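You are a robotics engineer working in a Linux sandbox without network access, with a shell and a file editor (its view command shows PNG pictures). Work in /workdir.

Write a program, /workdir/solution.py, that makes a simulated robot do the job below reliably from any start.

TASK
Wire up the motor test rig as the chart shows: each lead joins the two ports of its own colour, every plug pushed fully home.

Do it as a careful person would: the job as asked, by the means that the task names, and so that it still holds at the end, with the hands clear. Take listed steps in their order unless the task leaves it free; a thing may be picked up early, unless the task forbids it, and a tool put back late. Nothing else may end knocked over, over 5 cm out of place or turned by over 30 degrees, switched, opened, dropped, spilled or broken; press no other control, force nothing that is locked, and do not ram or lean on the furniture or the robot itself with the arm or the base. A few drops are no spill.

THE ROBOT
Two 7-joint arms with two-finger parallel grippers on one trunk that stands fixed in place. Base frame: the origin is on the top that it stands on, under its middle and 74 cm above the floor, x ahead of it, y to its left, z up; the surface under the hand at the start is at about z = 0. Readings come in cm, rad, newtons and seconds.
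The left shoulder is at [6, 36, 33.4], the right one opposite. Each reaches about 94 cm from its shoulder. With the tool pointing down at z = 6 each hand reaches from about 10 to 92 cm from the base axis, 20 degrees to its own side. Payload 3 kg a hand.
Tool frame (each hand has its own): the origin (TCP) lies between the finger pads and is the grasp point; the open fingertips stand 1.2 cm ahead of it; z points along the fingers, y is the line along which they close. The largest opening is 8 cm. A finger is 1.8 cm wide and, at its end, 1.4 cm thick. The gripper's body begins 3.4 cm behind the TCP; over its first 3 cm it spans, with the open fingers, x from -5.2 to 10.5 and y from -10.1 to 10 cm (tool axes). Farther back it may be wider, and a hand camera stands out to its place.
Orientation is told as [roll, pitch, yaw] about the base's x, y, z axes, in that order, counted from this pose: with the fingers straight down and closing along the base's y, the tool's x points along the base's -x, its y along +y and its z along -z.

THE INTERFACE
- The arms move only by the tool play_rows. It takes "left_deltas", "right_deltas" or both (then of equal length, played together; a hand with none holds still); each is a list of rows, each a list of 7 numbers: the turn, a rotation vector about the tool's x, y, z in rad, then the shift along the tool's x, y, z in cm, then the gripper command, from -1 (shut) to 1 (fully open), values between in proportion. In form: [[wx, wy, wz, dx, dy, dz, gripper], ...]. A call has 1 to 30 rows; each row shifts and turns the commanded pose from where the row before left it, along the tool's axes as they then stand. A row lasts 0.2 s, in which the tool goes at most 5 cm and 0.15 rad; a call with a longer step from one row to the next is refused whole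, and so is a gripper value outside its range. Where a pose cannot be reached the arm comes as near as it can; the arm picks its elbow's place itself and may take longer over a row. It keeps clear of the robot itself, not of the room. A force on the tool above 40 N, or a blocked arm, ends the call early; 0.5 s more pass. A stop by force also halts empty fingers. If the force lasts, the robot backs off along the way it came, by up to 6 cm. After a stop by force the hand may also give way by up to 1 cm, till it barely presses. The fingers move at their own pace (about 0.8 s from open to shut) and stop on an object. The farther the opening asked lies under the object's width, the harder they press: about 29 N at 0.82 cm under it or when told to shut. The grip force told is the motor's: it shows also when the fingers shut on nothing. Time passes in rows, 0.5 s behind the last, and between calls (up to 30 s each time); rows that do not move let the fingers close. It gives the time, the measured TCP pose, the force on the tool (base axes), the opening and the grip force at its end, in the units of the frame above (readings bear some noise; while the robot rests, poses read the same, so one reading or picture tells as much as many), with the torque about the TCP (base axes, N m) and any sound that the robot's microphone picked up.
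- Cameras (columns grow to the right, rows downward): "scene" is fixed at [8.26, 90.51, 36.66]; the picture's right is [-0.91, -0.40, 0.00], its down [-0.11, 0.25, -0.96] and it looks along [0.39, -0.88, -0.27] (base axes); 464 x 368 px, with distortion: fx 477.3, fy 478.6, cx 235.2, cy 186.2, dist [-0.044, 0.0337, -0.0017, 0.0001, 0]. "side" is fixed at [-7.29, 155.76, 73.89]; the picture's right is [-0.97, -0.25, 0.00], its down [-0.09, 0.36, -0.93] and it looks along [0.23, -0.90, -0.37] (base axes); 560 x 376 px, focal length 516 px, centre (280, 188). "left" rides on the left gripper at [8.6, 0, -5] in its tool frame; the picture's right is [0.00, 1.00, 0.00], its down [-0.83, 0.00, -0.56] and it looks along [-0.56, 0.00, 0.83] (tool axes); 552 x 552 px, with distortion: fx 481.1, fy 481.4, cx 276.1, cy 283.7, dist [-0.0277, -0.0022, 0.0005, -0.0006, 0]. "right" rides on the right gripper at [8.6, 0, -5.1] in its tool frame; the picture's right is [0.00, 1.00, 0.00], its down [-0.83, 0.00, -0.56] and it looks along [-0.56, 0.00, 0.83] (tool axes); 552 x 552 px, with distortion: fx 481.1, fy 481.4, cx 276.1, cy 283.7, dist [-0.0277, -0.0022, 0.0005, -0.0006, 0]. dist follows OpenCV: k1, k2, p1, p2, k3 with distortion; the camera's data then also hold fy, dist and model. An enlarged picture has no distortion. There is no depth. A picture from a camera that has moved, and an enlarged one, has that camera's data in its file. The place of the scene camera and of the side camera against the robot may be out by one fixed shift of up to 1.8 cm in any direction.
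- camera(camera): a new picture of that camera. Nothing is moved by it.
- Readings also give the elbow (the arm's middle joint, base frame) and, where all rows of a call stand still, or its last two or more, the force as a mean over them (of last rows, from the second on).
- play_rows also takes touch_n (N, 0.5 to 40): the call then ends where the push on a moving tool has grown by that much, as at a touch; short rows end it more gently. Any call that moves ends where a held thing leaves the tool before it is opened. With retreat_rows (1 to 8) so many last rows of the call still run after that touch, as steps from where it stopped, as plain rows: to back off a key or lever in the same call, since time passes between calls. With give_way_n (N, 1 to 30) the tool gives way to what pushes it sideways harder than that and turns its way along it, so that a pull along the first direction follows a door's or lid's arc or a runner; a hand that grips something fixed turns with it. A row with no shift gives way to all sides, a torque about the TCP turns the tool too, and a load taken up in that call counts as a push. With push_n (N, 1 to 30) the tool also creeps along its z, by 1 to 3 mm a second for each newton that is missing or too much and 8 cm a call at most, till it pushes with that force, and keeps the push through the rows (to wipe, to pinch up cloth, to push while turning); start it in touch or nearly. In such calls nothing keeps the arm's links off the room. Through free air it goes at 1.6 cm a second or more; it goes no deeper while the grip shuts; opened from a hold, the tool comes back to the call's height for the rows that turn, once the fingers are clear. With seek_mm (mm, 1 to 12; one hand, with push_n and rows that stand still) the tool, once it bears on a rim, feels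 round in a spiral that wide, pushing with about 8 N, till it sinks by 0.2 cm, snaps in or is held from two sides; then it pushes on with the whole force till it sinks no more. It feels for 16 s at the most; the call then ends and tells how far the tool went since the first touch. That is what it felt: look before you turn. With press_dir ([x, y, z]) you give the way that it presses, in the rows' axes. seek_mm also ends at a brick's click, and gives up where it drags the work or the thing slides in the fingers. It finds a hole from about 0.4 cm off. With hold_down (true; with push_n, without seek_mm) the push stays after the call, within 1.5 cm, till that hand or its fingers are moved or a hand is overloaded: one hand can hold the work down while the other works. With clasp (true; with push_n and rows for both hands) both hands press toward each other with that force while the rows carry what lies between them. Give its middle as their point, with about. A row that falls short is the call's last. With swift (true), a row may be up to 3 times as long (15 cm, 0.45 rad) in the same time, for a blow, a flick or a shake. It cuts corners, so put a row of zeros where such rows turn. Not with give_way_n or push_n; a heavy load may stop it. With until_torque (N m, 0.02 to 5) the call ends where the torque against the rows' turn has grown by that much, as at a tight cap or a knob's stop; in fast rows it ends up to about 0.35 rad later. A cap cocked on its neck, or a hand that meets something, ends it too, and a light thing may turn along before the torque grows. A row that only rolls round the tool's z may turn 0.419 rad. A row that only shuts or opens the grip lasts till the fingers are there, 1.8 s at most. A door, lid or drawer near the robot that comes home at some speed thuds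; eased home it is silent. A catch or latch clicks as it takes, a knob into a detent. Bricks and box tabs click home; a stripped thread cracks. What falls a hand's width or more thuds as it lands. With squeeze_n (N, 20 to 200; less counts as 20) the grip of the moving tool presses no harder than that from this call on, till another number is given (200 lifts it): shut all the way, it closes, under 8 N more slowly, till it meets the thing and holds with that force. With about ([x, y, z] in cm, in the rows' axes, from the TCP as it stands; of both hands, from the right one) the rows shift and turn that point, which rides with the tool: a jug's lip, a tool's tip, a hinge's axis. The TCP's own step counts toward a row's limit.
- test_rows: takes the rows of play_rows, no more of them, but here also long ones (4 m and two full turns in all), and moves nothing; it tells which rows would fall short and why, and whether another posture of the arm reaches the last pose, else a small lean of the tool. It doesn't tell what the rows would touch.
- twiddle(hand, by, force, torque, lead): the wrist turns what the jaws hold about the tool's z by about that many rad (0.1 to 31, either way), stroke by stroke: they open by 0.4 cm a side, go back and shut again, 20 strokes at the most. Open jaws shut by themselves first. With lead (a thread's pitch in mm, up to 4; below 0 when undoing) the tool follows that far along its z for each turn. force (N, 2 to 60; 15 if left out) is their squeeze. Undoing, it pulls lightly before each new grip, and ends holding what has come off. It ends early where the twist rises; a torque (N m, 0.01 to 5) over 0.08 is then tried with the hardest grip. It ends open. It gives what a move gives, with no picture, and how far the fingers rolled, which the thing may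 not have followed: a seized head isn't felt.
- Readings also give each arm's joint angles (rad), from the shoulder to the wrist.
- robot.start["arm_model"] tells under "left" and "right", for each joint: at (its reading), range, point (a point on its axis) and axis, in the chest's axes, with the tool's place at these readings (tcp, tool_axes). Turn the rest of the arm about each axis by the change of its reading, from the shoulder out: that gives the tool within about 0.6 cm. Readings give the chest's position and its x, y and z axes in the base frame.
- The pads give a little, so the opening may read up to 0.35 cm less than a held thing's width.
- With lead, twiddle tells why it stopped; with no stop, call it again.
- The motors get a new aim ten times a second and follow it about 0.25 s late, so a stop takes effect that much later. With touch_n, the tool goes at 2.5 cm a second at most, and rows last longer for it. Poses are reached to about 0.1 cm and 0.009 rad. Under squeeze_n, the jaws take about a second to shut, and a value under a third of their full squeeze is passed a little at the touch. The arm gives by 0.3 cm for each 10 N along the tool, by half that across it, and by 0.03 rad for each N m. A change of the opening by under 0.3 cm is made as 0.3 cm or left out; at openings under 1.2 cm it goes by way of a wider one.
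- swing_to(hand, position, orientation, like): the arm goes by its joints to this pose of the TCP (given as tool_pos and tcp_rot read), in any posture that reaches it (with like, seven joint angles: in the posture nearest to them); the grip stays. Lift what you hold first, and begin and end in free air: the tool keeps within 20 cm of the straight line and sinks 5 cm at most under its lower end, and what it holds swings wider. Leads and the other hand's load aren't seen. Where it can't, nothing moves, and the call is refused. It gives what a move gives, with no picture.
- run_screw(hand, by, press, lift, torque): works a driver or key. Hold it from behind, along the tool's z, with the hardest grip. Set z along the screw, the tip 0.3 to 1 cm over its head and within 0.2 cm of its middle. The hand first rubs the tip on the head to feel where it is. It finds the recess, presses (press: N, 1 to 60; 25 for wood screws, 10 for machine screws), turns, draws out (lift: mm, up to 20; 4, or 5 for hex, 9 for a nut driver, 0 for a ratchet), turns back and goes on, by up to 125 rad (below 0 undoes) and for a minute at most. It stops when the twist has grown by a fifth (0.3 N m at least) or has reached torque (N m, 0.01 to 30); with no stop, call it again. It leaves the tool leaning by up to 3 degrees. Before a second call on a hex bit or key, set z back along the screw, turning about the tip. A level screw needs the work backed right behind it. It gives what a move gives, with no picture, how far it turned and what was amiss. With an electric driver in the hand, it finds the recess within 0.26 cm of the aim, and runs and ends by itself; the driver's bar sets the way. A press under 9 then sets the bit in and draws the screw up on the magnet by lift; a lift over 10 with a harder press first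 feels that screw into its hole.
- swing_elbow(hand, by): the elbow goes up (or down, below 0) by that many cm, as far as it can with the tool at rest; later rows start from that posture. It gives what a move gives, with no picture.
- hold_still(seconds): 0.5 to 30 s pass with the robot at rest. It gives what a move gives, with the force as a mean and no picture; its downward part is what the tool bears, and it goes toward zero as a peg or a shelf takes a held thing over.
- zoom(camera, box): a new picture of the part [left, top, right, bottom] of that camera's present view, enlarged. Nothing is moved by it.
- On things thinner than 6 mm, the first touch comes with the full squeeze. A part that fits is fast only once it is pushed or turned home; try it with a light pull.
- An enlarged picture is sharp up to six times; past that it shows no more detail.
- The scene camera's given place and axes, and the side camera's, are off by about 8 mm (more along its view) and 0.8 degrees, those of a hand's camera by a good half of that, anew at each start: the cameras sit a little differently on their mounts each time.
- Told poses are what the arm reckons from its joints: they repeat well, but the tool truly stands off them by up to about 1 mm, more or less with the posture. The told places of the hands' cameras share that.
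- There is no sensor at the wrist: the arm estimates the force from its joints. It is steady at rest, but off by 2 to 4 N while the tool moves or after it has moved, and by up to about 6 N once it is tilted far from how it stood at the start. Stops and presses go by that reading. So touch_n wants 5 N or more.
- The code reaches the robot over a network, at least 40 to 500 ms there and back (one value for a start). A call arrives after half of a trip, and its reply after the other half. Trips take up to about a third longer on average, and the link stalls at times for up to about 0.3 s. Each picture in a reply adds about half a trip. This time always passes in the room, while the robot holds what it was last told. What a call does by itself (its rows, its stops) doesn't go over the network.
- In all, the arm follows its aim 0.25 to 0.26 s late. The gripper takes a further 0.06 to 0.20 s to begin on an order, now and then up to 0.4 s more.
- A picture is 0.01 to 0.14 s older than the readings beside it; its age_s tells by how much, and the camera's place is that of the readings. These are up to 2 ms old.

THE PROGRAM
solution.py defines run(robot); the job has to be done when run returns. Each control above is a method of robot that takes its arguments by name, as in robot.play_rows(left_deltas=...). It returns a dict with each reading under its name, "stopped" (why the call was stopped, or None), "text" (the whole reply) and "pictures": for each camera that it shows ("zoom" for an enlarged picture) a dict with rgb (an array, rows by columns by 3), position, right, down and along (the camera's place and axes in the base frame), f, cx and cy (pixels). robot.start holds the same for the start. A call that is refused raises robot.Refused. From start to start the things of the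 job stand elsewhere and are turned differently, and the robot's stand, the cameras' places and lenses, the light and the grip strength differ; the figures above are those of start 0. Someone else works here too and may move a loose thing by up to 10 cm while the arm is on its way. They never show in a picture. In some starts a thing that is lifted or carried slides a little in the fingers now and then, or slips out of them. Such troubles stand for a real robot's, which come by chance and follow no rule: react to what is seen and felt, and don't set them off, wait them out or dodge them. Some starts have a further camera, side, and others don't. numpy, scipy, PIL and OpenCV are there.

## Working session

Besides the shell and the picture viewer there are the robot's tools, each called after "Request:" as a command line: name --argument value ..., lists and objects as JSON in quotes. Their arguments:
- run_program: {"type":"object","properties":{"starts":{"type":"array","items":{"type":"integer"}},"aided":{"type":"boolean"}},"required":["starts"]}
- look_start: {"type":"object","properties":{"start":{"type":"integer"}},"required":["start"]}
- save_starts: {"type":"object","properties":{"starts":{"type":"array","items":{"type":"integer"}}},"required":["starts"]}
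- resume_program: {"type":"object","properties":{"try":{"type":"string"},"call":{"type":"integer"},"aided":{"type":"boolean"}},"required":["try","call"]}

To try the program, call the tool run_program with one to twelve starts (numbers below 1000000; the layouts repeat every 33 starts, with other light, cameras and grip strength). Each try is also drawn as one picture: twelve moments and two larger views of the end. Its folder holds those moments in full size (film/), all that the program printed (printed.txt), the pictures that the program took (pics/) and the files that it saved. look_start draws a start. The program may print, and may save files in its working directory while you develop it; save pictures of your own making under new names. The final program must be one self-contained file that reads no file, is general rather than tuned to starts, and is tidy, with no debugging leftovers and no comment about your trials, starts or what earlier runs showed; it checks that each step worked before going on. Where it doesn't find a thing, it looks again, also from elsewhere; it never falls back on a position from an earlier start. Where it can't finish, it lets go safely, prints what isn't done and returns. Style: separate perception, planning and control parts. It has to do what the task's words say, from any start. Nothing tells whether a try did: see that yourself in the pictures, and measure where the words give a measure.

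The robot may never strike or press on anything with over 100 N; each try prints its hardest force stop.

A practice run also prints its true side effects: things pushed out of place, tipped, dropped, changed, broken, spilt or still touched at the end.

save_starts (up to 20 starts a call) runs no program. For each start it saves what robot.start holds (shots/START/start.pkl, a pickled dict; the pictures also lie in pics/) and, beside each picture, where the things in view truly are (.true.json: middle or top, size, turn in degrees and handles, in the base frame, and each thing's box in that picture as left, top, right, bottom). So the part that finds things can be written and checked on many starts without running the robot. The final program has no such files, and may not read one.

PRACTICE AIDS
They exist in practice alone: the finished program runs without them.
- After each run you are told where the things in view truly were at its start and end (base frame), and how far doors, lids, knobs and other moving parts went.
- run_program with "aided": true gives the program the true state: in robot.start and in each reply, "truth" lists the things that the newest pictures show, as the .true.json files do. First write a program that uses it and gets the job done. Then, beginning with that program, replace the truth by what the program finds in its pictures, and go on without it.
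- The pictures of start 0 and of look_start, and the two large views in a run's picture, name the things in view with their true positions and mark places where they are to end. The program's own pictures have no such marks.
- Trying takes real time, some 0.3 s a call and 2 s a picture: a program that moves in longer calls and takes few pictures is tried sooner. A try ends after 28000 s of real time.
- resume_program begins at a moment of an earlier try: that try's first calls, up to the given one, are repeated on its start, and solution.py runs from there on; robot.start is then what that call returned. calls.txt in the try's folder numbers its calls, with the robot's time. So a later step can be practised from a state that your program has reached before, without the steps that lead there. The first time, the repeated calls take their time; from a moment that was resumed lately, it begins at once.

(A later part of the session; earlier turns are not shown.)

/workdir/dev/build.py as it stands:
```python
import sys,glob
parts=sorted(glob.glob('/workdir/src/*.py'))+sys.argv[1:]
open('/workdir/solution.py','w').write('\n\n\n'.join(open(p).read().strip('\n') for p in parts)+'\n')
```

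```bash
cd /workdir && cat src/e_arm.py src/f_room.py
```

```text
# =============================================================================
# Planning: the arms, the room, and ways through it
# =============================================================================

def hand_balls():
    """The hand as balls (x, y, z, radius) in the tool frame, the fingers left out."""
    balls = [(x, y, -4.2, 0.8) for x in (-1.25, 1.25) for y in np.linspace(-9.4, 9.4, 11)]
    balls += [(0, y, -7.2, 3.1) for y in np.linspace(-7.2, 7.2, 7)]
    balls += [(x, y, -9.0, 1.0) for x in (-1.6, 1.6) for y in (-9.3, 9.3)]
    balls += [(-4.4, y, z, 0.85) for y in (-1.2, 1.2) for z in (-6.3, -8.5)]
    balls += [(9.0, 0, -5.7, 1.8), (7.0, 0, -7.6, 0.8), (5.5, 0, -9.0, 0.8)]
    balls += [(0, 6.5, -13.5, 2.8), (0, 0, -13.0, 4.8), (0, 0, -18.0, 5.0), (0, 0, -23.5, 5.5)]
    return np.array(balls)


HAND_BALLS = hand_balls()


def finger_balls(opening):
    y = opening / 2
    return np.array([ball for s in (-1, 1) for ball in (
        *[(x, s * (y + d), 0.85, 0.36) for x in (-0.56, 0.56) for d in (0.35, 1.05)],
        (0, s * (y + 0.8), -0.3, 0.95), (0, s * (y + 1.3), -2.2, 1.3))])


class Arm:
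    """Kinematics of one arm, for many postures at once."""

    def __init__(self, start, hand):
        model = start["arm_model"][hand]
        chest = make_pose(start["chest position"], np.array(start["chest axes"]).T)
        self.side = 1 if hand == "left" else -1
        self.at = np.array(model["at"])
        self.points = apply(chest, model["point"])
        self.axes = unit(np.array(model["axis"]) @ chest[:3, :3].T)
        self.tool = chest @ make_pose(model["tcp"], Rotation.from_matrix(np.array(model["tool_axes"]).T).as_matrix())
        self.low, self.high = np.array(model["range"]).T
        self.skew = np.array([np.cross(np.eye(3), axis) for axis in self.axes])

    def frames(self, joints):
        """The tool's poses, and a point on each joint's axis with that axis."""
        change = (joints - self.at)[..., None, None]
        turns = np.eye(3) + np.sin(change) * self.skew + (1 - np.cos(change)) * (self.skew @ self.skew)
        axes, shift = np.tile(np.eye(3), (len(joints), 1, 1)), np.zeros((len(joints), 3))
        points, lines = [], []
        for i in range(7):
            points.append(axes @ self.points[i] + shift)
            lines.append(axes @ self.axes[i])
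            axes = axes @ turns[:, i]
            shift = points[-1] - axes @ self.points[i]
        poses = np.tile(np.eye(4), (len(joints), 1, 1))
        poses[:, :3, :3], poses[:, :3, 3] = axes @ self.tool[:3, :3], axes @ self.tool[:3, 3] + shift
        return poses, np.stack(points, 1), np.stack(lines, 1)

    def poses(self, joints):
        return self.frames(joints)[0]

    def margins(self, joints):
        return np.minimum(joints - self.low, self.high - joints)

    def step(self, joints, goals, ease=0.0, damping=1e-4, turning=1.0):
        """One least-squares step toward the goals; ease moves the elbow toward a restful posture."""
        poses, points, lines = self.frames(joints)
        jacobian = np.concatenate([np.cross(lines, poses[:, None, :3, 3] - points) / 100, turning * lines], 2)
        spin = Rotation.from_matrix(goals[..., :3, :3] @ poses[:, :3, :3].transpose(0, 2, 1)).as_rotvec()
        error = np.concatenate([(goals[..., :3, 3] - poses[:, :3, 3]) / 100, turning * spin], 1)
        wish = np.maximum(0.55 - (joints - self.low), 0) - np.maximum(0.55 - (self.high - joints), 0)
        wish[:, 2] -= 0.12 * joints[:, 2]
        elbow = points[:, 3]
        outward = self.side * np.cross(lines[:, :3], elbow[:, None] - points[:, :3])[..., 1]
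        wish[:, :3] += 0.003 * outward * (np.clip(self.side * elbow[:, 1:2], 20, 36) - self.side * elbow[:, 1:2])
        wish *= ease
        need = error - (wish[:, None] @ jacobian)[:, 0]
        gram = jacobian.transpose(0, 2, 1) @ jacobian + damping * np.eye(6)
        move = wish + (jacobian @ np.linalg.solve(gram, need[..., None]))[..., 0]
        return joints + move / np.maximum(1, np.abs(move).max(1, keepdims=True) / 0.6), length(error)

    def follow(self, joints, goals):
        """The postures that the arm takes by itself on a short way to the goals."""
        for _ in range(4):
            joints, error = self.step(joints, goals)
        return joints, error < 3e-3

    def strain(self, joints):
        """How awkward postures are; infinite where they will not do."""
        margins = self.margins(joints)
        elbow = self.frames(joints)[1][:, 3]
        cost = (np.maximum(1 - margins / 0.5, 0) ** 2).sum(1) + 0.2 * joints[:, 2] ** 2
        fit = (margins > [0.2, 0.2, 0.2, 0.07, 0.25, 0.27, 0.27]).all(1)
        return np.where(fit & (elbow[:, 2] > 42) & (np.abs(elbow[:, 1] * self.side - 26) < 13), cost, np.inf)

    def postures(self, goals, near=None):
        """The best posture for each goal, and its strain."""
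        seeds = np.array([[0.5, 0.2, 0, 2.3, a, 0.8, b] for a in (-1.6, 0, 1.6) for b in (-2.8, -0.8, 1.2)])
        joints, targets = np.tile(seeds, (len(goals), 1)), np.repeat(goals, len(seeds), 0)
        for i in range(26):
            joints, error = self.step(joints, targets, ease=0.7 * (i < 22), damping=2e-3 if i < 18 else 1e-4)
            joints = np.clip(joints, self.low, self.high)
        cost = np.where(error < 2e-3, self.strain(joints), np.inf)
        if near is not None:
            cost = cost + 0.05 * length(joints - near)
        cost = cost.reshape(len(goals), -1)
        best = cost.argmin(1)
        return joints.reshape(len(goals), -1, 7)[np.arange(len(goals)), best], cost.min(1)

    def balls(self, joints, opening):
        """Centres and radii of balls that fill the arm, the hand first."""
        poses, points, lines = self.frames(joints)
        hand = np.vstack([finger_balls(opening), HAND_BALLS])
        shoulder, upper, elbow, wrist = (points[:, i] for i in (0, 2, 3, 4))
        along, across = -self.side * lines[:, 4], -lines[:, 5]
        links = [(wrist, 5.5), (wrist + 8 * across, 5.5), (wrist - 9 * along + 8 * across, 4.0),
                 (wrist - 17 * along + 6 * across, 4.5), (wrist - 25 * along + across, 6.0),
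                 (wrist - 33 * along, 6.5), (elbow - 5 * lines[:, 3], 6.5), (elbow + 5 * lines[:, 3], 6.5),
                 (0.25 * shoulder + 0.75 * upper, 7.0)]
        centres = np.concatenate([apply(poses, hand[:, :3]), np.stack([c for c, _ in links], 1)], 1)
        return centres, np.r_[hand[:, 3], [r for _, r in links]]
class Room:
    """What stands around the hands. Distances have each thing's safety margin taken off."""

    def __init__(self):
        self.rig = None
        self.chart = None
        self.seated = []

    def chart_distance(self, points):
        if self.chart is None:
            x, side, z = points[..., 0] - 45, -np.inf, points[..., 2]
        else:
            x, y, z = np.moveaxis(apply(inverse(self.chart), points), -1, 0)
            side = np.abs(y) - CHART_WIDTH / 2
        face = z * np.sin(CHART_LEAN) - x * np.cos(CHART_LEAN)
        outside = np.stack(np.broadcast_arrays(face, side, z - CHART_HEIGHT), -1)
        return length(np.maximum(outside, 0)) + np.minimum(outside.max(-1), 0) - 1.0

    def rig_distance(self, points):
        if self.rig is None:
            return points[..., 2] - 6
        local = apply(inverse(self.rig), points)
        distances = [box_distance(local, *box) for box in [RIG_PLATE] + RIG_PARTS]
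        distances += [box_distance(points, port, port + 3.0 * UP) - 0.6 for port in self.seated]
        return np.min(distances, 0)

    @staticmethod
    def fixed_distance(points):
        """The table, the robot's stand and the bounds of the work space."""
        x, y, z = np.moveaxis(points, -1, 0)
        mirrored = np.stack([x, np.abs(y), z], -1)
        return np.min([z, y + 53, 74 - x,
                       box_distance(points, (-20, -2, 0), (2, 2, 12)) - 4.5,
                       box_distance(points, (-30, 0, 0), (-3, 0, 100)) - 4.5,
                       box_distance(mirrored, (-5, 36, 0), (6, 36, 8)) - 9.0,
                       box_distance(mirrored, (6, 36, 0), (6, 36, 30)) - 8.5,
                       length(mirrored - (6, 36, 33)) - 12.0,
                       box_distance(points, (14, 41, 0), (80, 80, 3.5)),
                       box_distance(points, (14, 52, 0), (80, 80, 14)),
                       box_distance(points, (47, 41, 0), (80, 80, 27))], 0)

    def distance(self, points):
        return np.min([self.fixed_distance(points), self.chart_distance(points), self.rig_distance(points)], 0)

    def floor_height(self, points):
        """The height of the table or of the rig's plate under the points."""
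        return RIG_PLATE[1][2] * (box_distance(apply(inverse(self.rig), points) * (1, 1, 0), *RIG_PLATE) < 0.02)

    def in_sight(self, points, eye):
        """Whether nothing stands on the points or between them and the eye."""
        rays = unit(eye - points)
        return np.min([self.distance(points + d * rays) for d in np.arange(0, 5, 0.7)], 0) > -0.1


class Load:
    """A plug in a hand. Its lead either hangs free or ends in a port, the anchor."""

    HANG = 25.0
    TETHER = CABLE_LENGTH - 4.5

    def __init__(self, shape, hold, anchor=None):
        self.shape, self.hold, self.anchor = shape, hold, anchor

    def slack(self, poses):
        """How far the hand may still go before the cable pulls, or before its free end drags."""
        end = self.shape.points(poses @ self.hold, self.shape.end)[..., 0, :]
        if self.anchor is None:
            return end[..., 2] - self.HANG
        return self.TETHER - length(end - self.anchor - 3.3 * UP)


class Router:
    """Checks postures against the room and the other arm, and finds ways between them."""

    ROOMY = 1.5

    def __init__(self, start, room):
        self.arms = {hand: Arm(start, hand) for hand in HANDS}
        self.room = room
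        self.random = np.random.default_rng(0)

    def room_clearance(self, hand, joints, opening, fingers=True):
        centres, radii = self.arms[hand].balls(joints, opening)
        return (self.room.distance(centres) - radii)[:, 0 if fingers else len(finger_balls(0)):-1].min(1)

    def arm_clearance(self, hand, joints, opening, partner_joints, partner_opening):
        own, own_radii = self.arms[hand].balls(joints, opening)
        theirs, their_radii = self.arms[other(hand)].balls(partner_joints, partner_opening)
        squares = (own ** 2).sum(-1)[:, :, None] + (theirs ** 2).sum(-1)[:, None] - 2 * own @ theirs.swapaxes(1, 2)
        return (np.sqrt(np.maximum(squares, 0)) - own_radii[:, None] - their_radii).min((1, 2))

    def route(self, hand, state, goal, load=None):
        """Postures on a free way from the arm's state to the goal posture, or None.

        state gives each hand's (joints, opening)."""
        arm = self.arms[hand]
        (start, opening), (partner, partner_opening) = state[hand], state[other(hand)]

        def measures(joints):
            poses, points, _ = arm.frames(joints)
            return np.array([self.room_clearance(hand, joints, opening) - self.ROOMY,
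                             self.arm_clearance(hand, joints, opening, partner[None], partner_opening) - 2.5,
                             10 * (arm.margins(joints).min(1) - 0.12),
                             points[:, 3, 1] * arm.side - 12,
                             load.slack(poses) if load else np.zeros(len(joints))])

        floor = np.minimum(measures(np.array([start, goal])).min(1) - 0.15, 0)

        def free(joints):
            return (measures(joints).min(1) >= floor).all()

        for attempt in range(120):
            way = self.trial_way(arm, start, goal, min(attempt / 30, 1.0)) if attempt else joint_line(start, goal)
            if free(way[::4]) and free(way):
                return self.corners(arm, way, free)
        return None

    def trial_way(self, arm, start, goal, spread):
        """A way on which the tool keeps to a straight line but for a random bulge."""
        joints = joint_line(start, goal)
        share = np.linspace(0, 1, len(joints))[:, None]
        bulge = np.sin(np.pi * share) ** self.random.uniform(0.6, 1)
        ends = arm.poses(np.array([start, goal]))[:, :3, 3]
        detour = self.random.normal((-3, 3 * arm.side, 5), 7) * spread * self.random.uniform()
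        places = ends[0] + share * (ends[1] - ends[0]) + bulge * detour
        inner = (joints + bulge * self.random.normal(0, 0.5 * spread, 7))[1:-1]
        for _ in range(4):
            goals = arm.poses(inner)
            goals[:, :3, 3] = places[1:-1]
            inner = arm.step(inner, goals, turning=0.15)[0]
        return np.vstack([start, inner, goal])

    @staticmethod
    def corners(arm, way, free):
        """As few postures of the way as keep each swing between them short and free."""
        corners, at = [], 0
        while at < len(way) - 1:
            to = len(way) - 1
            while to > at + 1:
                if np.abs(way[to] - way[at]).max() < 1.3:
                    line = joint_line(way[at], way[to])
                    heights = arm.poses(line)[:, 2, 3]
                    if heights.min() > min(heights[0], heights[-1]) - 3 and free(line):
                        break
                to = at + max(1, (to - at) * 4 // 5)
            corners.append(way[to])
            at = to
        return corners


def joint_line(start, goal):
    return np.linspace(start, goal, int(np.clip(np.abs(goal - start).max() / 0.04, 12, 70)))
```

```bash
cd /workdir && cat src/g_plans.py src/h1_hands.py src/h2_eyes.py
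```

```text
CAMERA = make_pose((8.6, 0, -5), np.column_stack([(0, 1, 0), unit((-0.83, 0, -0.56)), unit((-0.56, 0, 0.83))]))
STRAIGHT_DOWN = 34 * DEG        # the tool's pitch at which its camera looks straight down
FINGERTIP = 1.2
HOVER = 5.0
PICK_OPENING, TAKE_OPENING, RELEASE_OPENING = 2.0, 4.0, 1.7


def viewing_pose(target, distance, yaw, pitch):
    pose = tool_pose((0, 0, 0), yaw, pitch)
    camera = pose @ CAMERA
    return shifted(pose, target - distance * camera[:3, 2] - camera[:3, 3])


def rest_pose(side):
    return tool_pose((37, side * 36, 29), -side * 90 * DEG)


def inline_hold(shape, depth):
    """A plug that points along the fingers, which reach so deep over its body."""
    return make_pose((0, 0, FINGERTIP + shape.shoulder - depth))


def seated_pose(rig, port, shape):
    """A plug that is home in the port, its blade along the rig's y."""
    return rig @ make_pose(PORT_PLACES[port] - shape.pin * UP, np.array([(0, 1, 0), (1, 0, 0), (0, 0, -1)]))


class Planner(Router):
    """Chooses grasps, meetings of the hands, and ways to the ports."""

    def __init__(self, start, room, floor):
        super().__init__(start, room)
        self.floor = floor
        self.rests = {hand: arm.postures(rest_pose(arm.side)[None])[0][0] for hand, arm in self.arms.items()}

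    def approaches(self, hand, poses, opening, back=0.0, near=None):
        """For each pose: the posture there, the posture drawn back from it, and their cost."""
        arm = self.arms[hand]
        joints, cost = arm.postures(poses, near)
        hover, reached = arm.follow(joints, backed(poses, back))
        room = np.minimum(self.room_clearance(hand, joints, opening, False), self.room_clearance(hand, hover, opening))
        cost = cost + arm.strain(hover) + 0.3 * np.maximum(2 - room, 0)
        return joints, hover, np.where(reached & (room > 0.3), cost, np.inf)

    def clear_of_partner(self, hand, joints, opening, partner=None):
        partner = self.rests[other(hand)] if partner is None else partner
        return self.arm_clearance(hand, joints, opening, partner[None], 8) > 2.5

    def follows(self, hand, joints, poses):
        """The postures in which the arm passes through the poses, as far as it freely can."""
        arm, postures = self.arms[hand], [joints]
        for pose in poses:
            joints, reached = arm.follow(postures[-1][None], pose)
            if not reached[0] or arm.margins(joints).min() < min(0.2, arm.margins(postures[0]).min() - 0.02):
                break
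            postures.append(joints[0])
        postures = np.array(postures)
        free = (self.room_clearance(hand, postures, 1, False) > 0.3) & self.clear_of_partner(hand, postures, 1)
        return postures[1:][np.cumprod(free[1:]) > 0]

    def lift(self, hand, joints, pose, rise, toward):
        """Where to lift to: as high as asked if the arm can, and as nearly above `toward` as it can."""
        best = (-np.inf, pose)
        for aside in [np.zeros(3)] + [r * flat(a * DEG) for r in (5, 10) for a in range(0, 360, 45)]:
            poses = straight(shifted(pose, 3 * UP), shifted(pose, toward + aside + rise * UP), 2.5)
            count = len(self.follows(hand, joints, [shifted(pose, 3 * UP), *poses])) - 1
            merit = count / len(poses) - 0.01 * length(aside)
            if count > 0 and merit > best[0]:
                best = (merit, poses[count - 1])
            if merit == 1:
                break
        return best[1]

    def finger_clearance(self, poses, opening):
        balls = finger_balls(opening)
        return (self.room.distance(apply(poses, balls[:, :3])) - balls[:, 3]).min(-1)

    # --- picking up --------------------------------------------------------------------------------

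    def pinch(self, point, yaw, pitch, opening):
        """The tool's pose that has the point as deep between the pads as the room allows, or None."""
        poses = np.array([backed(tool_pose(point, yaw, pitch), depth) for depth in np.arange(0.5, 1.05, 0.04)])
        free = self.finger_clearance(poses, opening) > 0.12
        return poses[free.argmax()] if free.any() else None

    def pin_grasp(self, shape, plug, flip, pitch):
        point = apply(plug, (0, 0, 1.12 - shape.pin))
        return self.pinch(point, np.arctan2(plug[1, 2], plug[0, 2]) + flip, pitch, PICK_OPENING)

    def clutter(self, tool, opening, shape, plug):
        """How much of the strip that the fingers sweep is covered by leads, the plug itself aside."""
        points = apply(tool, grid((-1, -opening / 2 - 1.5), (1.01, opening / 2 + 1.5), 0.2, 1).reshape(-1, 3))
        local = apply(inverse(plug), points)
        width = np.where((-local[:, 2] > shape.pin - 0.3) & (-local[:, 2] < shape.end), shape.radius, 0.2)
        points = points[(np.abs(local[:, 1]) > width + 0.25) | (local[:, 2] > 0.3)]
        on_table = self.room.floor_height(points) == 0
        return sum(self.floor.sample(points, self.floor.shares[colour]) * (on_table | (colour in Palette.HUES))
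                   for colour in COLOURS).mean()

    def picks(self, shape, plug):
        """(cost, hand, (flip, pitch), tool pose, hover posture) of the grasps by the pin, the best first."""
        ways = [(flip, pitch * DEG) for flip in (0, np.pi) for pitch in (-8, 0, 8)]
        grasps = [(way, pose) for way in ways if (pose := self.pin_grasp(shape, plug, *way)) is not None]
        picks = []
        for hand in HANDS if grasps else ():
            joints, hover, cost = self.approaches(hand, np.array([pose for _, pose in grasps]), PICK_OPENING, HOVER)
            cost[~self.clear_of_partner(hand, joints, PICK_OPENING)] = np.inf
            for (way, pose), posture, price in zip(grasps, hover, cost):
                price += 2 * abs(way[1]) + 0.05 * max(-self.arms[hand].side * pose[1, 3], 0) + 30 * self.clutter(pose, PICK_OPENING, shape, plug)
                picks.append((price, hand, way, pose, posture))
        return sorted((pick for pick in picks if np.isfinite(pick[0])), key=lambda pick: pick[0])

    # --- plugging in -------------------------------------------------------------------------------

    def insertions(self, hand, seat, hold, rolls):
        """(cost, roll, tool pose, hover posture) of the ways to push a held plug home, the best first."""
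        poses = np.array([seat @ turn("z", roll) @ inverse(hold) for roll in rolls])
        fingers = self.finger_clearance(poses, RELEASE_OPENING)
        rolls, poses, fingers = (np.array(column)[fingers > 0.1] for column in (rolls, poses, fingers))
        if not len(poses):
            return []
        joints, hover, cost = self.approaches(hand, poses, RELEASE_OPENING, HOVER)
        cost[~self.clear_of_partner(hand, joints, RELEASE_OPENING)] = np.inf
        cost += np.maximum(0.5 - fingers, 0) + 0.3 * poses[:, 0, 0]
        return sorted((way for way in zip(cost, rolls, poses, hover) if np.isfinite(way[0])), key=lambda way: way[0])

    # --- handing over ------------------------------------------------------------------------------

    def meetings(self, giver, load, grip, rolls, near):
        """(cost, giver's posture, roll, taker's hover posture) for passing a plug on, the best first.

        The taker comes along the plug from behind, with the cable hanging out between its fingers."""
        taker, side, count = other(giver), self.arms[giver].side, 30000
        takes = np.array([turn("z", roll) @ inverse(grip) for roll in rolls])
        apart = np.array([self.hand_gap(load.hold @ take) for take in takes])
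        choice = self.random.integers(len(takes), size=count)
        plugs = np.tile(np.eye(4), (count, 1, 1))
        plugs[:, :3, :3] = Rotation.random(count, random_state=self.random).as_matrix()
        if load.anchor is None:
            ends = self.random.uniform((22, -28, Load.HANG), (42, 28, Load.HANG + 4), (count, 3))
            cable = np.tile(-UP, (count, 1))
            cost = 0.08 * length(ends - near) + 0.25 * np.maximum(6 - self.room.rig_distance(ends * (1, 1, 0)), 0)
        else:
            ends = load.anchor + self.random.uniform((-13, -13, 6), (13, 13, 15), (count, 3))
            cable = unit(unit(load.anchor + 3 * UP - ends) - 0.5 * UP)
            span = length(ends + 2 * -plugs[:, :3, 2] - load.anchor - 5 * UP)
            cost = np.where(span < 14, 0.15 * np.abs(span - 11) + 0.03 * length(ends - near), np.inf)
        plugs[:, :3, 3] = ends + load.shape.end * plugs[:, :3, 2]
        gives, takes = plugs @ inverse(load.hold), plugs @ takes[choice]
        askew = np.abs(np.sum(unit(np.cross(plugs[:, :3, 2], cable)) * takes[:, :3, 0], 1))
        alongside = np.sum(plugs[:, :3, 2] * cable, 1)
        cost = (cost + 2 * askew + 0.5 * (np.sum(takes[:, :3, 0] * cable, 1) > 0) + 1.5 * np.maximum(alongside - 0.5, 0)
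                + side * (gives[:, 1, 2] - takes[:, 1, 2]) + 0.6 * np.maximum(2 - apart[choice], 0))
        fit = ((askew < 0.6) & (apart[choice] > 0.8) & (gives[:, 2, 2] < -0.35) & (takes[:, 2, 2] < -0.3)
               & (side * gives[:, 1, 2] < 0) & (side * takes[:, 1, 2] > 0) & np.isfinite(cost))
        best = np.flatnonzero(fit)[np.argsort(cost[fit])[:90]]
        if not len(best):
            return []
        giving, _, giving_cost = self.approaches(giver, gives[best], PICK_OPENING, HOVER)
        taking, hover, taking_cost = self.approaches(taker, takes[best], TAKE_OPENING, HOVER)
        cost = cost[best] + giving_cost + taking_cost
        cost[self.arm_clearance(taker, taking, TAKE_OPENING, giving, PICK_OPENING) < 0.3] = np.inf
        return sorted((way for way in zip(cost, giving, np.array(rolls)[choice[best]], hover) if np.isfinite(way[0])),
                      key=lambda way: way[0])

    @staticmethod
    def hand_gap(taker):
        """The gap between the hands, fingers against fingers aside; taker is a pose in the giver's frame."""
        giving, taking = (np.vstack([finger_balls(o), HAND_BALLS]) for o in (PICK_OPENING, TAKE_OPENING))
        gaps = length(giving[:, None, :3] - apply(taker, taking[:, :3])) - giving[:, 3:] - taking[:, 3]
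        fingers = len(finger_balls(0))
        gaps[:fingers, :fingers] = np.inf
        return gaps.min()

    # --- laying the free end down ------------------------------------------------------------------

    def lay_downs(self, hand, shape, port, tool, hover):
        """(cost, first posture, poses) of ways to the port on which the lead's free plug comes to lie
        on a bare patch, its pin pointing away; the best first."""
        ways = []
        busy = sum(share for colour, share in self.floor.shares.items() if colour not in ("table", shape.colour))
        for angle in np.arange(0, 360, 10) * DEG:
            out = flat(angle)
            patch = port * (1, 1, 0) + apply(turn("z", angle), grid((12, -3), (23, 3.01), 0.25, 0).reshape(-1, 3))
            heights = self.room.floor_height(patch)
            if self.room.distance(patch + 1.5 * UP).min() < 0.9:
                continue
            cost = (40 * np.mean(self.floor.sample(patch, busy) * (heights == 0)) + 3 * heights.mean()
                    + 3 * np.mean(1 - self.floor.sample(patch, self.floor.seen)))
            ways.append((cost, angle, [shifted(tool, r * out + z * UP) for r, z in LAYING_WAY]))
        for cost, angle, poses in sorted(ways, key=lambda way: way[0]):
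            middle = port * (1, 1, 0) + 18 * flat(angle)
            middle[2] = self.room.floor_height(middle) + shape.radius
            backward = np.concatenate([straight(b, a, 4) for a, b in zip(poses, poses[1:])][::-1])
            postures = self.follows(hand, hover, backward)
            if len(postures) == len(backward) and self.picks(shape, lying_poses(middle, [angle], shape)[0]):
                yield postures[-1], poses


# How far out from the port and how high over its seat the hand goes to lay the free plug down.
LAYING_WAY = ((20, 18), (20, 9), (13, 5), (0, HOVER))
# =============================================================================
# Control
# =============================================================================

class Hands:
    """The robot's calls, with its latest readings and the hands' commanded openings."""

    def __init__(self, robot):
        self.robot = robot
        self.reading = robot.start
        self.opening = {hand: 8.0 for hand in HANDS}

    def pose(self, hand):
        roll, pitch, yaw = self.reading[hand + "_tcp_rot"]
        return tool_pose(self.reading[hand + "_tool_pos"], yaw, pitch, roll)

    def joints(self, hand):
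        return np.array(self.reading[hand + "_joint angles"])

    def width(self, hand):
        return self.reading[hand + "_grip_width"]

    def force(self, hand):
        return np.array(self.reading[hand + "_ft_force"])

    def state(self):
        return {hand: (self.joints(hand), self.width(hand)) for hand in HANDS}

    def heard(self, sound):
        return any(line.startswith("heard") and sound in line for line in self.reading["text"].splitlines())

    def play(self, hand, poses, **options):
        """Lead the tool through the poses; tells why it was stopped, if it was."""
        steps = inverse(np.concatenate([self.pose(hand)[None], poses[:-1]])) @ poses
        rows = np.column_stack([Rotation.from_matrix(steps[:, :3, :3]).as_rotvec(), steps[:, :3, 3],
                                np.full(len(steps), self.opening[hand] / 4 - 1)])
        rows[:, :6] = rows[:, :6].round(6)
        for first in range(0, len(rows), 30):
            self.reading = self.robot.play_rows(**{hand + "_deltas": rows[first:first + 30].tolist()}, **options)
            if self.reading["stopped"]:
                break
        return self.reading["stopped"]

    def slide(self, hand, goal, step=2.5):
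        """Go straight to the goal, which has to be reached."""
        stopped = self.play(hand, straight(self.pose(hand), goal, step))
        if stopped or length((self.pose(hand) - goal)[:3, 3]) > 0.6 or angle_between(self.pose(hand), goal) > 0.06:
            raise Trouble(f"the {hand} hand did not get there ({stopped or 'out of reach'})")

    def probe(self, hand, goal, newtons, step=0.07):
        """Creep toward the goal; tells whether the tool met something."""
        return bool(self.play(hand, straight(self.pose(hand), goal, step), touch_n=newtons))

    def stand(self, hand, rows=1, **options):
        return self.play(hand, np.array([self.pose(hand)] * rows), **options)

    def fingers(self, hand, opening):
        self.opening[hand] = opening
        self.stand(hand)

    def swing(self, hand, arm, joints, halvings=3):
        pose = arm.poses(joints[None])[0]
        try:
            self.reading = self.robot.swing_to(
                hand=hand, position=pose[:3, 3].tolist(), like=joints.tolist(),
                orientation=Rotation.from_matrix(pose[:3, :3] @ TOOL_DOWN).as_euler("xyz").tolist())
        except self.robot.Refused as refusal:
            if not halvings:
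                raise Trouble(f"the {hand} arm would not swing ({refusal})")
            self.swing(hand, arm, (self.joints(hand) + joints) / 2, halvings - 1)
            self.swing(hand, arm, joints, halvings - 1)
        if self.reading["stopped"]:
            raise Trouble(f"the {hand} arm was stopped ({self.reading['stopped']})")

    def picture(self, hand):
        return self.robot.camera(camera=hand)["pictures"][hand]

    def enlarged(self, hand, box):
        return self.robot.zoom(camera=hand, box=[int(round(v)) for v in box])["pictures"]["zoom"]
class Eyes:
    """The hands' cameras, with what is known of their mounts and colours."""

    def __init__(self, hands, arms):
        self.hands, self.arms = hands, arms
        self.lenses = {hand: View(hands.reading["pictures"][hand]) for hand in HANDS}
        self.fittings = {hand: inverse(hands.pose(hand)) @ self.lenses[hand].told for hand in HANDS}
        self.mounts = {hand: np.eye(4) for hand in HANDS}
        self.palettes = dict.fromkeys(HANDS)

    def robot_balls(self, hand):
        """The hand's fingers and the other arm, which its camera may see."""
        partner, fingers = other(hand), finger_balls(self.hands.width(hand))
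        centres, radii = self.arms[partner].balls(self.hands.joints(partner)[None], self.hands.width(partner))
        return np.vstack([centres[0], apply(self.hands.pose(hand), fingers[:, :3])]), np.r_[radii, fingers[:, 3]]

    def view(self, hand):
        return View(self.hands.picture(hand), self.mounts[hand], self.robot_balls(hand), self.palettes[hand])

    def close_view(self, hand, point, size):
        """An enlarged picture of a region `size` wide around the point."""
        lens = self.lenses[hand]
        lens.pose = self.hands.pose(hand) @ self.fittings[hand] @ self.mounts[hand]
        bounds = np.array(lens.image.shape[1::-1])
        half = np.clip(lens.scale(point) * size / 2, bounds[0] / 12, bounds.min() / 2)
        middle = np.clip(lens.project(point), half, bounds - half)
        picture = self.hands.enlarged(hand, np.r_[middle - half, middle + half])
        return View(picture, self.mounts[hand], self.robot_balls(hand), self.palettes[hand])
```

```bash
cd /workdir && cat src/i_job.py dev/x_dev.py dev/x_t1.py dev/x_t2.py dev/b.sh dev/l.sh
```

```text
# =============================================================================
# The job
# =============================================================================

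ROLLS = np.arange(-180, 180, 15) * DEG
GRIP_DEPTHS = (1.3, 0.8, 0.45)


class Job:
    def __init__(self, robot):
        self.hands, self.room, self.floor = Hands(robot), Room(), Floor()
        self.planner = Planner(robot.start, self.room, self.floor)
        self.arms = self.planner.arms
        self.eyes = Eyes(self.hands, self.arms)
        self.rigs = {}          # the rig's pose as each arm reckons it
        self.ports = {}         # colour: its two ports, the outer one first
        self.seated = set()
        self.sighted = {colour: [] for colour in COLOURS}

    # --- moving ------------------------------------------------------------------------------------

    def go(self, hand, joints, load=None):
        """Swing to the posture; tells whether there was a way."""
        if np.abs(self.hands.joints(hand) - joints).max() < 0.02:
            return True
        way = self.planner.route(hand, self.hands.state(), joints, load)
        for posture in way or ():
            self.hands.swing(hand, self.arms[hand], posture)
        return way is not None

    def go_to_any(self, hand, poses, dislike=0.0):
        joints, _, cost = self.planner.approaches(hand, np.array(poses), self.hands.width(hand),
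                                                  near=self.hands.joints(hand))
        cost = cost + dislike
        cost[~self.planner.clear_of_partner(hand, joints, 8, self.hands.joints(other(hand)))] = np.inf
        return any(self.go(hand, joints[i]) for i in np.argsort(cost)[:3] if np.isfinite(cost[i]))

    def rest(self, hand):
        if not self.go(hand, self.planner.rests[hand]):
            raise Trouble(f"the {hand} arm found no way back")

    def look_at(self, hand, point, distance):
        ways = np.array(list(itertools.product((0, -40, 40, -80, 80), (0, -14, 12)))) * DEG
        poses = [viewing_pose(point, distance, yaw, STRAIGHT_DOWN + lean) for yaw, lean in ways]
        return self.go_to_any(hand, poses, np.abs(ways) @ (0.3, 4))

    # --- getting to know the bench -----------------------------------------------------------------

    def study_rig(self):
        for hand in HANDS:
            pose = self.hands.pose(hand)
            self.hands.slide(hand, shifted(pose, max(36 - pose[2, 3], 0.1) * UP), 4)
        self.rest("right")
        for place in ((35, 3, 0), (25, 12, 0), (40, 18, 0), (35, -12, 0), (20, -5, 0)):
            if self.look_at("left", np.array(place), 44):
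                self.room.rig = find_rig(self.eyes.view("left"))
                if self.room.rig is not None:
                    break
        else:
            raise Trouble("the rig was not found")
        for hand in HANDS:
            self.study_camera(hand)
            self.rest(hand)

    def study_camera(self, hand):
        """See the ports from several sides, to learn the camera's mount and colours and the rig's pose."""
        middle, views = apply(self.room.rig, (-3.5, 3, 2.6)), []
        for distance, yaw, pitch in ((38, 0, 34), (27, 0, 5), (27, 50, 5), (27, 95, 0), (27, 95, 28), (27, 140, 30)):
            if self.go_to_any(hand, [viewing_pose(middle, distance + more, -self.arms[hand].side * yaw * DEG, pitch * DEG)
                                     for more in (0, 6)], (0, 1)):
                views.append(self.eyes.view(hand))
        self.eyes.mounts[hand], self.rigs[hand] = calibrate(views, self.room.rig)
        self.room.rig = self.rigs[hand]
        self.eyes.palettes[hand] = palette = Palette(views[0], self.room.rig)
        names = [palette.port_colour(views[0], place) for place in apply(self.room.rig, PORT_PLACES)]
        if all(names.count(colour) == 2 for colour in COLOURS):
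            outward = np.argsort(-length(PORT_PLACES - (0, 3, 0)))
            self.ports = {colour: [port for port in outward if names[port] == colour] for colour in COLOURS}

    def survey(self):
        """Look the whole bench over for the chart and the loose plugs."""
        views = []
        for hand in HANDS:
            for x, y in ((15, 19), (40, 22)):
                if self.look_at(hand, np.array([x, self.arms[hand].side * y, 0]), 46):
                    views.append(self.eyes.view(hand))
                    self.floor.take_in(views[-1])
            self.rest(hand)
        chart = find_chart(self.floor)
        self.room.chart = self.room.chart if chart is None else chart
        for colour in COLOURS:
            if not self.wired(colour):
                shape = PlugShape(colour)
                found = [plug for view in views for plug in find_plugs(view, shape, self.room)]
                self.sighted[colour] = distinct(found, shape)[:2]

    def wired(self, colour):
        return self.seated >= set(self.ports[colour])

    # --- one plug ----------------------------------------------------------------------------------

    def connect(self, colour):
        """Bring one more plug of the lead into its port."""
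        shape = PlugShape(colour)
        port = next(port for port in self.ports[colour] if port not in self.seated)
        anchors = [apply(self.room.rig, PORT_PLACES[port]) for port in self.ports[colour] if port in self.seated]
        anchor = anchors[0] if anchors else None
        giver, load = self.pick_up(shape, anchor)
        taker = other(giver)
        load = self.hand_over(giver, load, port)
        self.plug_in(taker, load, port)

    def inspect(self, shape):
        """Look at the sighted plugs from above: the best grasp, its plug and the close view of it."""
        spot = np.mean([shape.centre(plug) for _, plug in self.sighted[shape.colour]], 0)
        hand = "left" if spot[1] > 0 else "right"
        if not self.look_at(hand, spot, 34):
            raise Trouble("no view of the lead")
        view = self.eyes.view(hand)
        self.floor.take_in(view)
        self.sighted[shape.colour] = find_plugs(view, shape, self.room)[:2]
        options = [(pick[0] - 5 * score, plug) for score, plug in self.sighted[shape.colour]
                   for pick in self.planner.picks(shape, plug)[:1]]
        if not options:
            raise Trouble("no plug to grasp")
        plug = min(options, key=lambda option: option[0])[1]
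        view = self.eyes.close_view(hand, shape.centre(plug), 10)
        plug, fits = fit_plug([view], [1e-3], shape, plug, (0.02, 0.3, 0.3, 0.15, 0.01))
        return hand, plug, view

    def pick_up(self, shape, anchor):
        looker, plug, above = self.inspect(shape)
        picks = self.planner.picks(shape, plug)
        if not picks:
            raise Trouble("no grasp")
        _, hand, way, pose, hover = picks[0]
        self.rest(other(hand))
        self.hands.fingers(hand, PICK_OPENING + 1.5)
        if not self.go(hand, hover):
            raise Trouble("no way to the plug")
        near = self.eyes.close_view(hand, shape.points(plug, 2.0)[0], 7)
        plug, fits = track_plug([near, above], [1e-3, 0.1], shape, plug, np.array((0.08, 0.3, 0.3, 0.1, 0.1)))
        if fits[0] < 0.35:
            raise Trouble("the plug is not where it was")
        pose = self.planner.pin_grasp(shape, plug, *way)
        self.hands.opening[hand] = PICK_OPENING
        self.hands.slide(hand, backed(pose, 1.0), 1.5)
        self.hands.slide(hand, pose, 0.4)
        self.hands.fingers(hand, 0)
        if not 0.03 < self.hands.width(hand) < 0.8:
            raise Trouble("the pin is not between the fingers")
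        hold = centred(inverse(self.hands.pose(hand)) @ plug)
        load = Load(shape, hold, anchor)
        if anchor is None:
            rise, toward = Load.HANG - 0.5, -2 * plug[:3, 2]
        else:
            rise, toward = 8, 3 * unit(anchor - shape.centre(plug))
        top = self.planner.lift(hand, self.hands.joints(hand), pose, rise, toward * (1, 1, 0))
        self.hands.slide(hand, shifted(pose, 3 * UP), 1.0)
        self.hands.slide(hand, top, 2.0)
        return hand, load

    def hand_over(self, giver, load, port):
        shape, taker = load.shape, other(giver)
        seat = seated_pose(self.rigs[taker], port, shape)
        for depth in GRIP_DEPTHS:
            grip = inline_hold(shape, depth)
            ways = self.planner.insertions(taker, seat, grip, ROLLS)
            if ways:
                break
        else:
            raise Trouble("the port is out of reach")
        rolls = [roll + half for _, roll, _, _ in ways[:6] for half in (0, np.pi)] if shape.keyed else ROLLS
        near = (self.hands.pose(giver) @ load.hold)[:3, 3]
        for _, giving, roll, hover in self.planner.meetings(giver, load, grip, rolls, near)[:4]:
            if self.go(giver, giving, load):
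                break
        else:
            raise Trouble("the hands cannot meet")
        self.hands.fingers(taker, TAKE_OPENING)
        if not self.go(taker, hover):
            raise Trouble("no way to the other hand")
        plug = self.hands.pose(giver) @ load.hold
        view = self.eyes.close_view(taker, shape.centre(plug), 7)
        plug, fits = track_plug([view], [0.1], shape, plug, np.array((0.2, 0.02, 0.15, 0.02, 0.15)))
        self.hands.slide(taker, plug @ turn("z", roll) @ inverse(grip), 1.0)
        self.hands.fingers(taker, 0)
        if not 0.8 < self.hands.width(taker) < 1.3:
            raise Trouble("the plug is not between the fingers")
        self.hands.fingers(giver, PICK_OPENING + 1)
        self.hands.slide(giver, backed(self.hands.pose(giver), HOVER))
        self.rest(giver)
        hold = self.measure_hold(taker, shape, grip)
        return Load(shape, hold @ turn("z", -roll if shape.keyed else 0), load.anchor)

    def measure_hold(self, hand, shape, hold):
        tool = self.hands.pose(hand)
        view = self.eyes.close_view(hand, shape.points(tool @ hold, 1.8)[0], 5)
        plug, fits = track_plug([view], [0.03], shape, tool @ hold, np.array((0.25, 0.1, 0.25, 0.01, 0.1)))
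        return centred(inverse(tool) @ plug)

    def plug_in(self, hand, load, port):
        shape = load.shape
        seat = seated_pose(self.rigs[hand], port, shape)
        ways = self.planner.insertions(hand, seat, load.hold, (0, np.pi) if shape.keyed else ROLLS)
        for _, _, tool, hover in ways[:4]:
            if load.anchor is not None:
                if self.go(hand, hover, load):
                    break
            elif self.lay_down(hand, load, seat[:3, 3], tool, hover):
                break
        else:
            raise Trouble("no way to the port")
        self.hands.slide(hand, shifted(tool, (shape.pin + 0.4) * UP), 1.2)
        press = -tool[2, :3]
        self.hands.stand(hand, 2, push_n=22, seek_mm=4, press_dir=press.tolist())
        snapped = self.hands.heard("snap")
        self.hands.fingers(hand, RELEASE_OPENING)
        self.hands.slide(hand, shifted(self.hands.pose(hand), 14 * UP))
        self.rest(hand)
        if not snapped:
            raise Trouble("the plug did not snap in")
        self.seated.add(port)
        self.room.seated.append(PORT_PLACES[port])

    def lay_down(self, hand, load, port, tool, hover):
        for first, poses in itertools.islice(self.planner.lay_downs(hand, load.shape, port, tool, hover), 3):
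            if self.go(hand, first, load):
                for pose in poses[1:]:
                    self.hands.slide(hand, pose, 1.2)
                middle = port + 18 * unit((poses[0] - tool)[:3, 3] * (1, 1, 0))
                self.sighted[load.shape.colour] = [(1, lying_poses(middle * (1, 1, 0), [0], load.shape)[0])]
                return True
        return False


def centred(hold):
    """The hold once the fingers have pressed the plug into their middle plane."""
    along = unit(hold[:3, 2] * (1, 0, 1))
    across = np.array([0, 1.0, 0]) * np.sign(hold[1, 1])
    return make_pose(hold[:3, 3] * (1, 0, 1), np.column_stack([np.cross(across, along), across, along]))
import pickle,time,traceback,functools
np.set_printoptions(precision=2,suppress=True,linewidth=200)
class Dev:
    F=None; n=0; robot=None; fits=[]; job=None; truth=None; depth=0
def note(*a): print(*a,file=Dev.F); Dev.F.flush()
class Spy:
    def __init__(s,r): s.r=r; s.start=r.start; s.Refused=r.Refused
    def __getattr__(s,name):
        def f(**k):
            Dev.n+=1
            try: r=getattr(s.r,name)(**k)
            except s.Refused as e: note(f'   #{Dev.n} {name} REFUSED',str(e)[:300]); raise
            if 'truth' in r and r['truth']: Dev.truth=r['truth']
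            if 'stopped' in r and 'left_tool_pos' in r:
                h=k.get('hand') or ('left' if 'left_deltas' in k else 'right')
                extra=[l for l in r['text'].splitlines() if l.startswith('heard') or 'touch' in l or 'short' in l or 'slid' in l]
                o={a:b for a,b in k.items() if a not in('hand','left_deltas','right_deltas','position','orientation','like','press_dir')}
                note(f'   #{Dev.n} t{r["t"]:.0f} {name[:4]} {h[0]}',np.array(r[h+'_tool_pos']),np.round(np.array(r[h+'_tcp_rot'])/DEG).astype(int),'w',r[h+'_grip_width'],'F',np.array(r[h+'_ft_force']).round(0),o or '',r['stopped'] or '',' '.join(extra)[:300])
            else: note(f'   #{Dev.n} {name}',k)
            return r
        return f
def brief(a):
    if isinstance(a,PlugShape): return a.colour
    if isinstance(a,(str,int,np.integer)): return str(a)
    return '.'
def trace(cls,name):
    f=getattr(cls,name)
    @functools.wraps(f)
    def g(self,*a,**k):
        note(f'> {name}',*map(brief,a),'cpu',round(time.process_time()))
        return f(self,*a,**k)
    setattr(cls,name,g)
def pack(v):
    ok,b=cv2.imencode('.jpg',v.image.astype(np.uint8)[:,:,::-1],[cv2.IMWRITE_JPEG_QUALITY,97,cv2.IMWRITE_JPEG_SAMPLING_FACTOR,cv2.IMWRITE_JPEG_SAMPLING_FACTOR_444])
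    return dict(jpg=b,pose=v.pose,focal=v.focal,centre=v.centre,dist=v.dist,**v.dev)
_vi=View.__init__
def _vinit(s,picture,mount=np.eye(4),balls=((),()),palette=None,*a,**k):
    _vi(s,picture,mount,balls,palette,*a,**k); s.dev=dict(balls=balls,palette=palette and dict(vars(palette)),n=Dev.n,truth=Dev.truth,tools=Dev.job and {h:(Dev.job.hands.pose(h),Dev.job.hands.width(h)) for h in HANDS})
View.__init__=_vinit
_fit=fit_plug
def fit_plug(views,doubts,shape,guess,spread,*a,**k):
    r=_fit(views,doubts,shape,guess,spread,*a,**k); pose=r[0]
    d=inverse(guess)@pose; c=apply(pose,(0,0,-shape.end/2))
    T=[t for t in (Dev.truth or []) if t['name']==shape.colour+' plug']
    t=min(T,key=lambda t:length(c-t['centre'])) if T else None
    note('   fit',len(Dev.fits),shape.colour,c,'slope',round(np.arcsin(pose[2,2])/DEG),'moved',shape.centre(d)+shape.middle*UP,d[:2,2],'fits',np.array(r[1]),'| err',t and c-t['centre'],t and t['tilt'])
    Dev.fits.append(dict(views=[pack(v) for v in views],doubts=doubts,colour=shape.colour,guess=guess,spread=spread,pose=pose,fits=r[1],caller=[f.name for f in traceback.extract_stack()[-6:-1]]))
    return r
for _n in [n for n in vars(Job) if n not in('__init__','go','go_to_any','rest','look_at','wired','anchor','shape') and not n.startswith('__') and callable(getattr(Job,n)) and not isinstance(vars(Job)[n],staticmethod)]: trace(Job,_n)
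def dev_run(robot,body):
    Dev.F=open('log.txt','w')
    try:
        Dev.job=Job(Spy(robot)); body(Dev.job)
    except Exception as e:
        traceback.print_exc(file=Dev.F); print('EXC',str(e)[:100])
    pickle.dump(Dev.fits,open('fits.pkl','wb')); Dev.F.close()
def run(robot):
    def body(job):
        job.study_rig(); job.survey()
        for c in COLOURS[:1]:
            job.connect(c); job.connect(c)
    dev_run(robot,body)
def run(robot):
    H=Hands(robot); P=Planner(robot.start,Room(),Floor()); A=P.arms['left']
    q=H.joints('left'); print(q,A.margins(q),robot.start['left_elbow'],robot.start['right_elbow'],H.joints('right'))
    print(P.room_clearance('left',q[None],1),P.arm_clearance('left',q[None],1,H.joints('right')[None],3))
    for d in ((0,0,0,0,0,0),(0,0,.2,0,0,0),(0,0,-.2,0,0,0),(0,0,0,0,0,4),(0,0,0,0,0,-4),(0,0,0,4,0,0),(0,0,0,-4,0,0),(0,0,0,0,4,0),(0,0,0,0,-4,0)):
        print(d,robot.test_rows(left_deltas=[[*d,-1]])['text'][:250])
#!/bin/bash
cd /workdir; python3 dev/build.py dev/x_dev.py dev/${1:-x_t1}.py; python3 -c "import ast;ast.parse(open('solution.py').read())"
#!/bin/bash
# l.sh start [from-pattern] [n]
d=$(ls -dt /workdir/runs/*_start$1/ | head -1); echo $d; sed -n "/${2:-> connect}/,\$p" $d/log.txt | grep -v -e '^  File' -e '^    [ ~^a-zA-Z]' | cut -c1-${4:-200} | head -${3:-80}
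```

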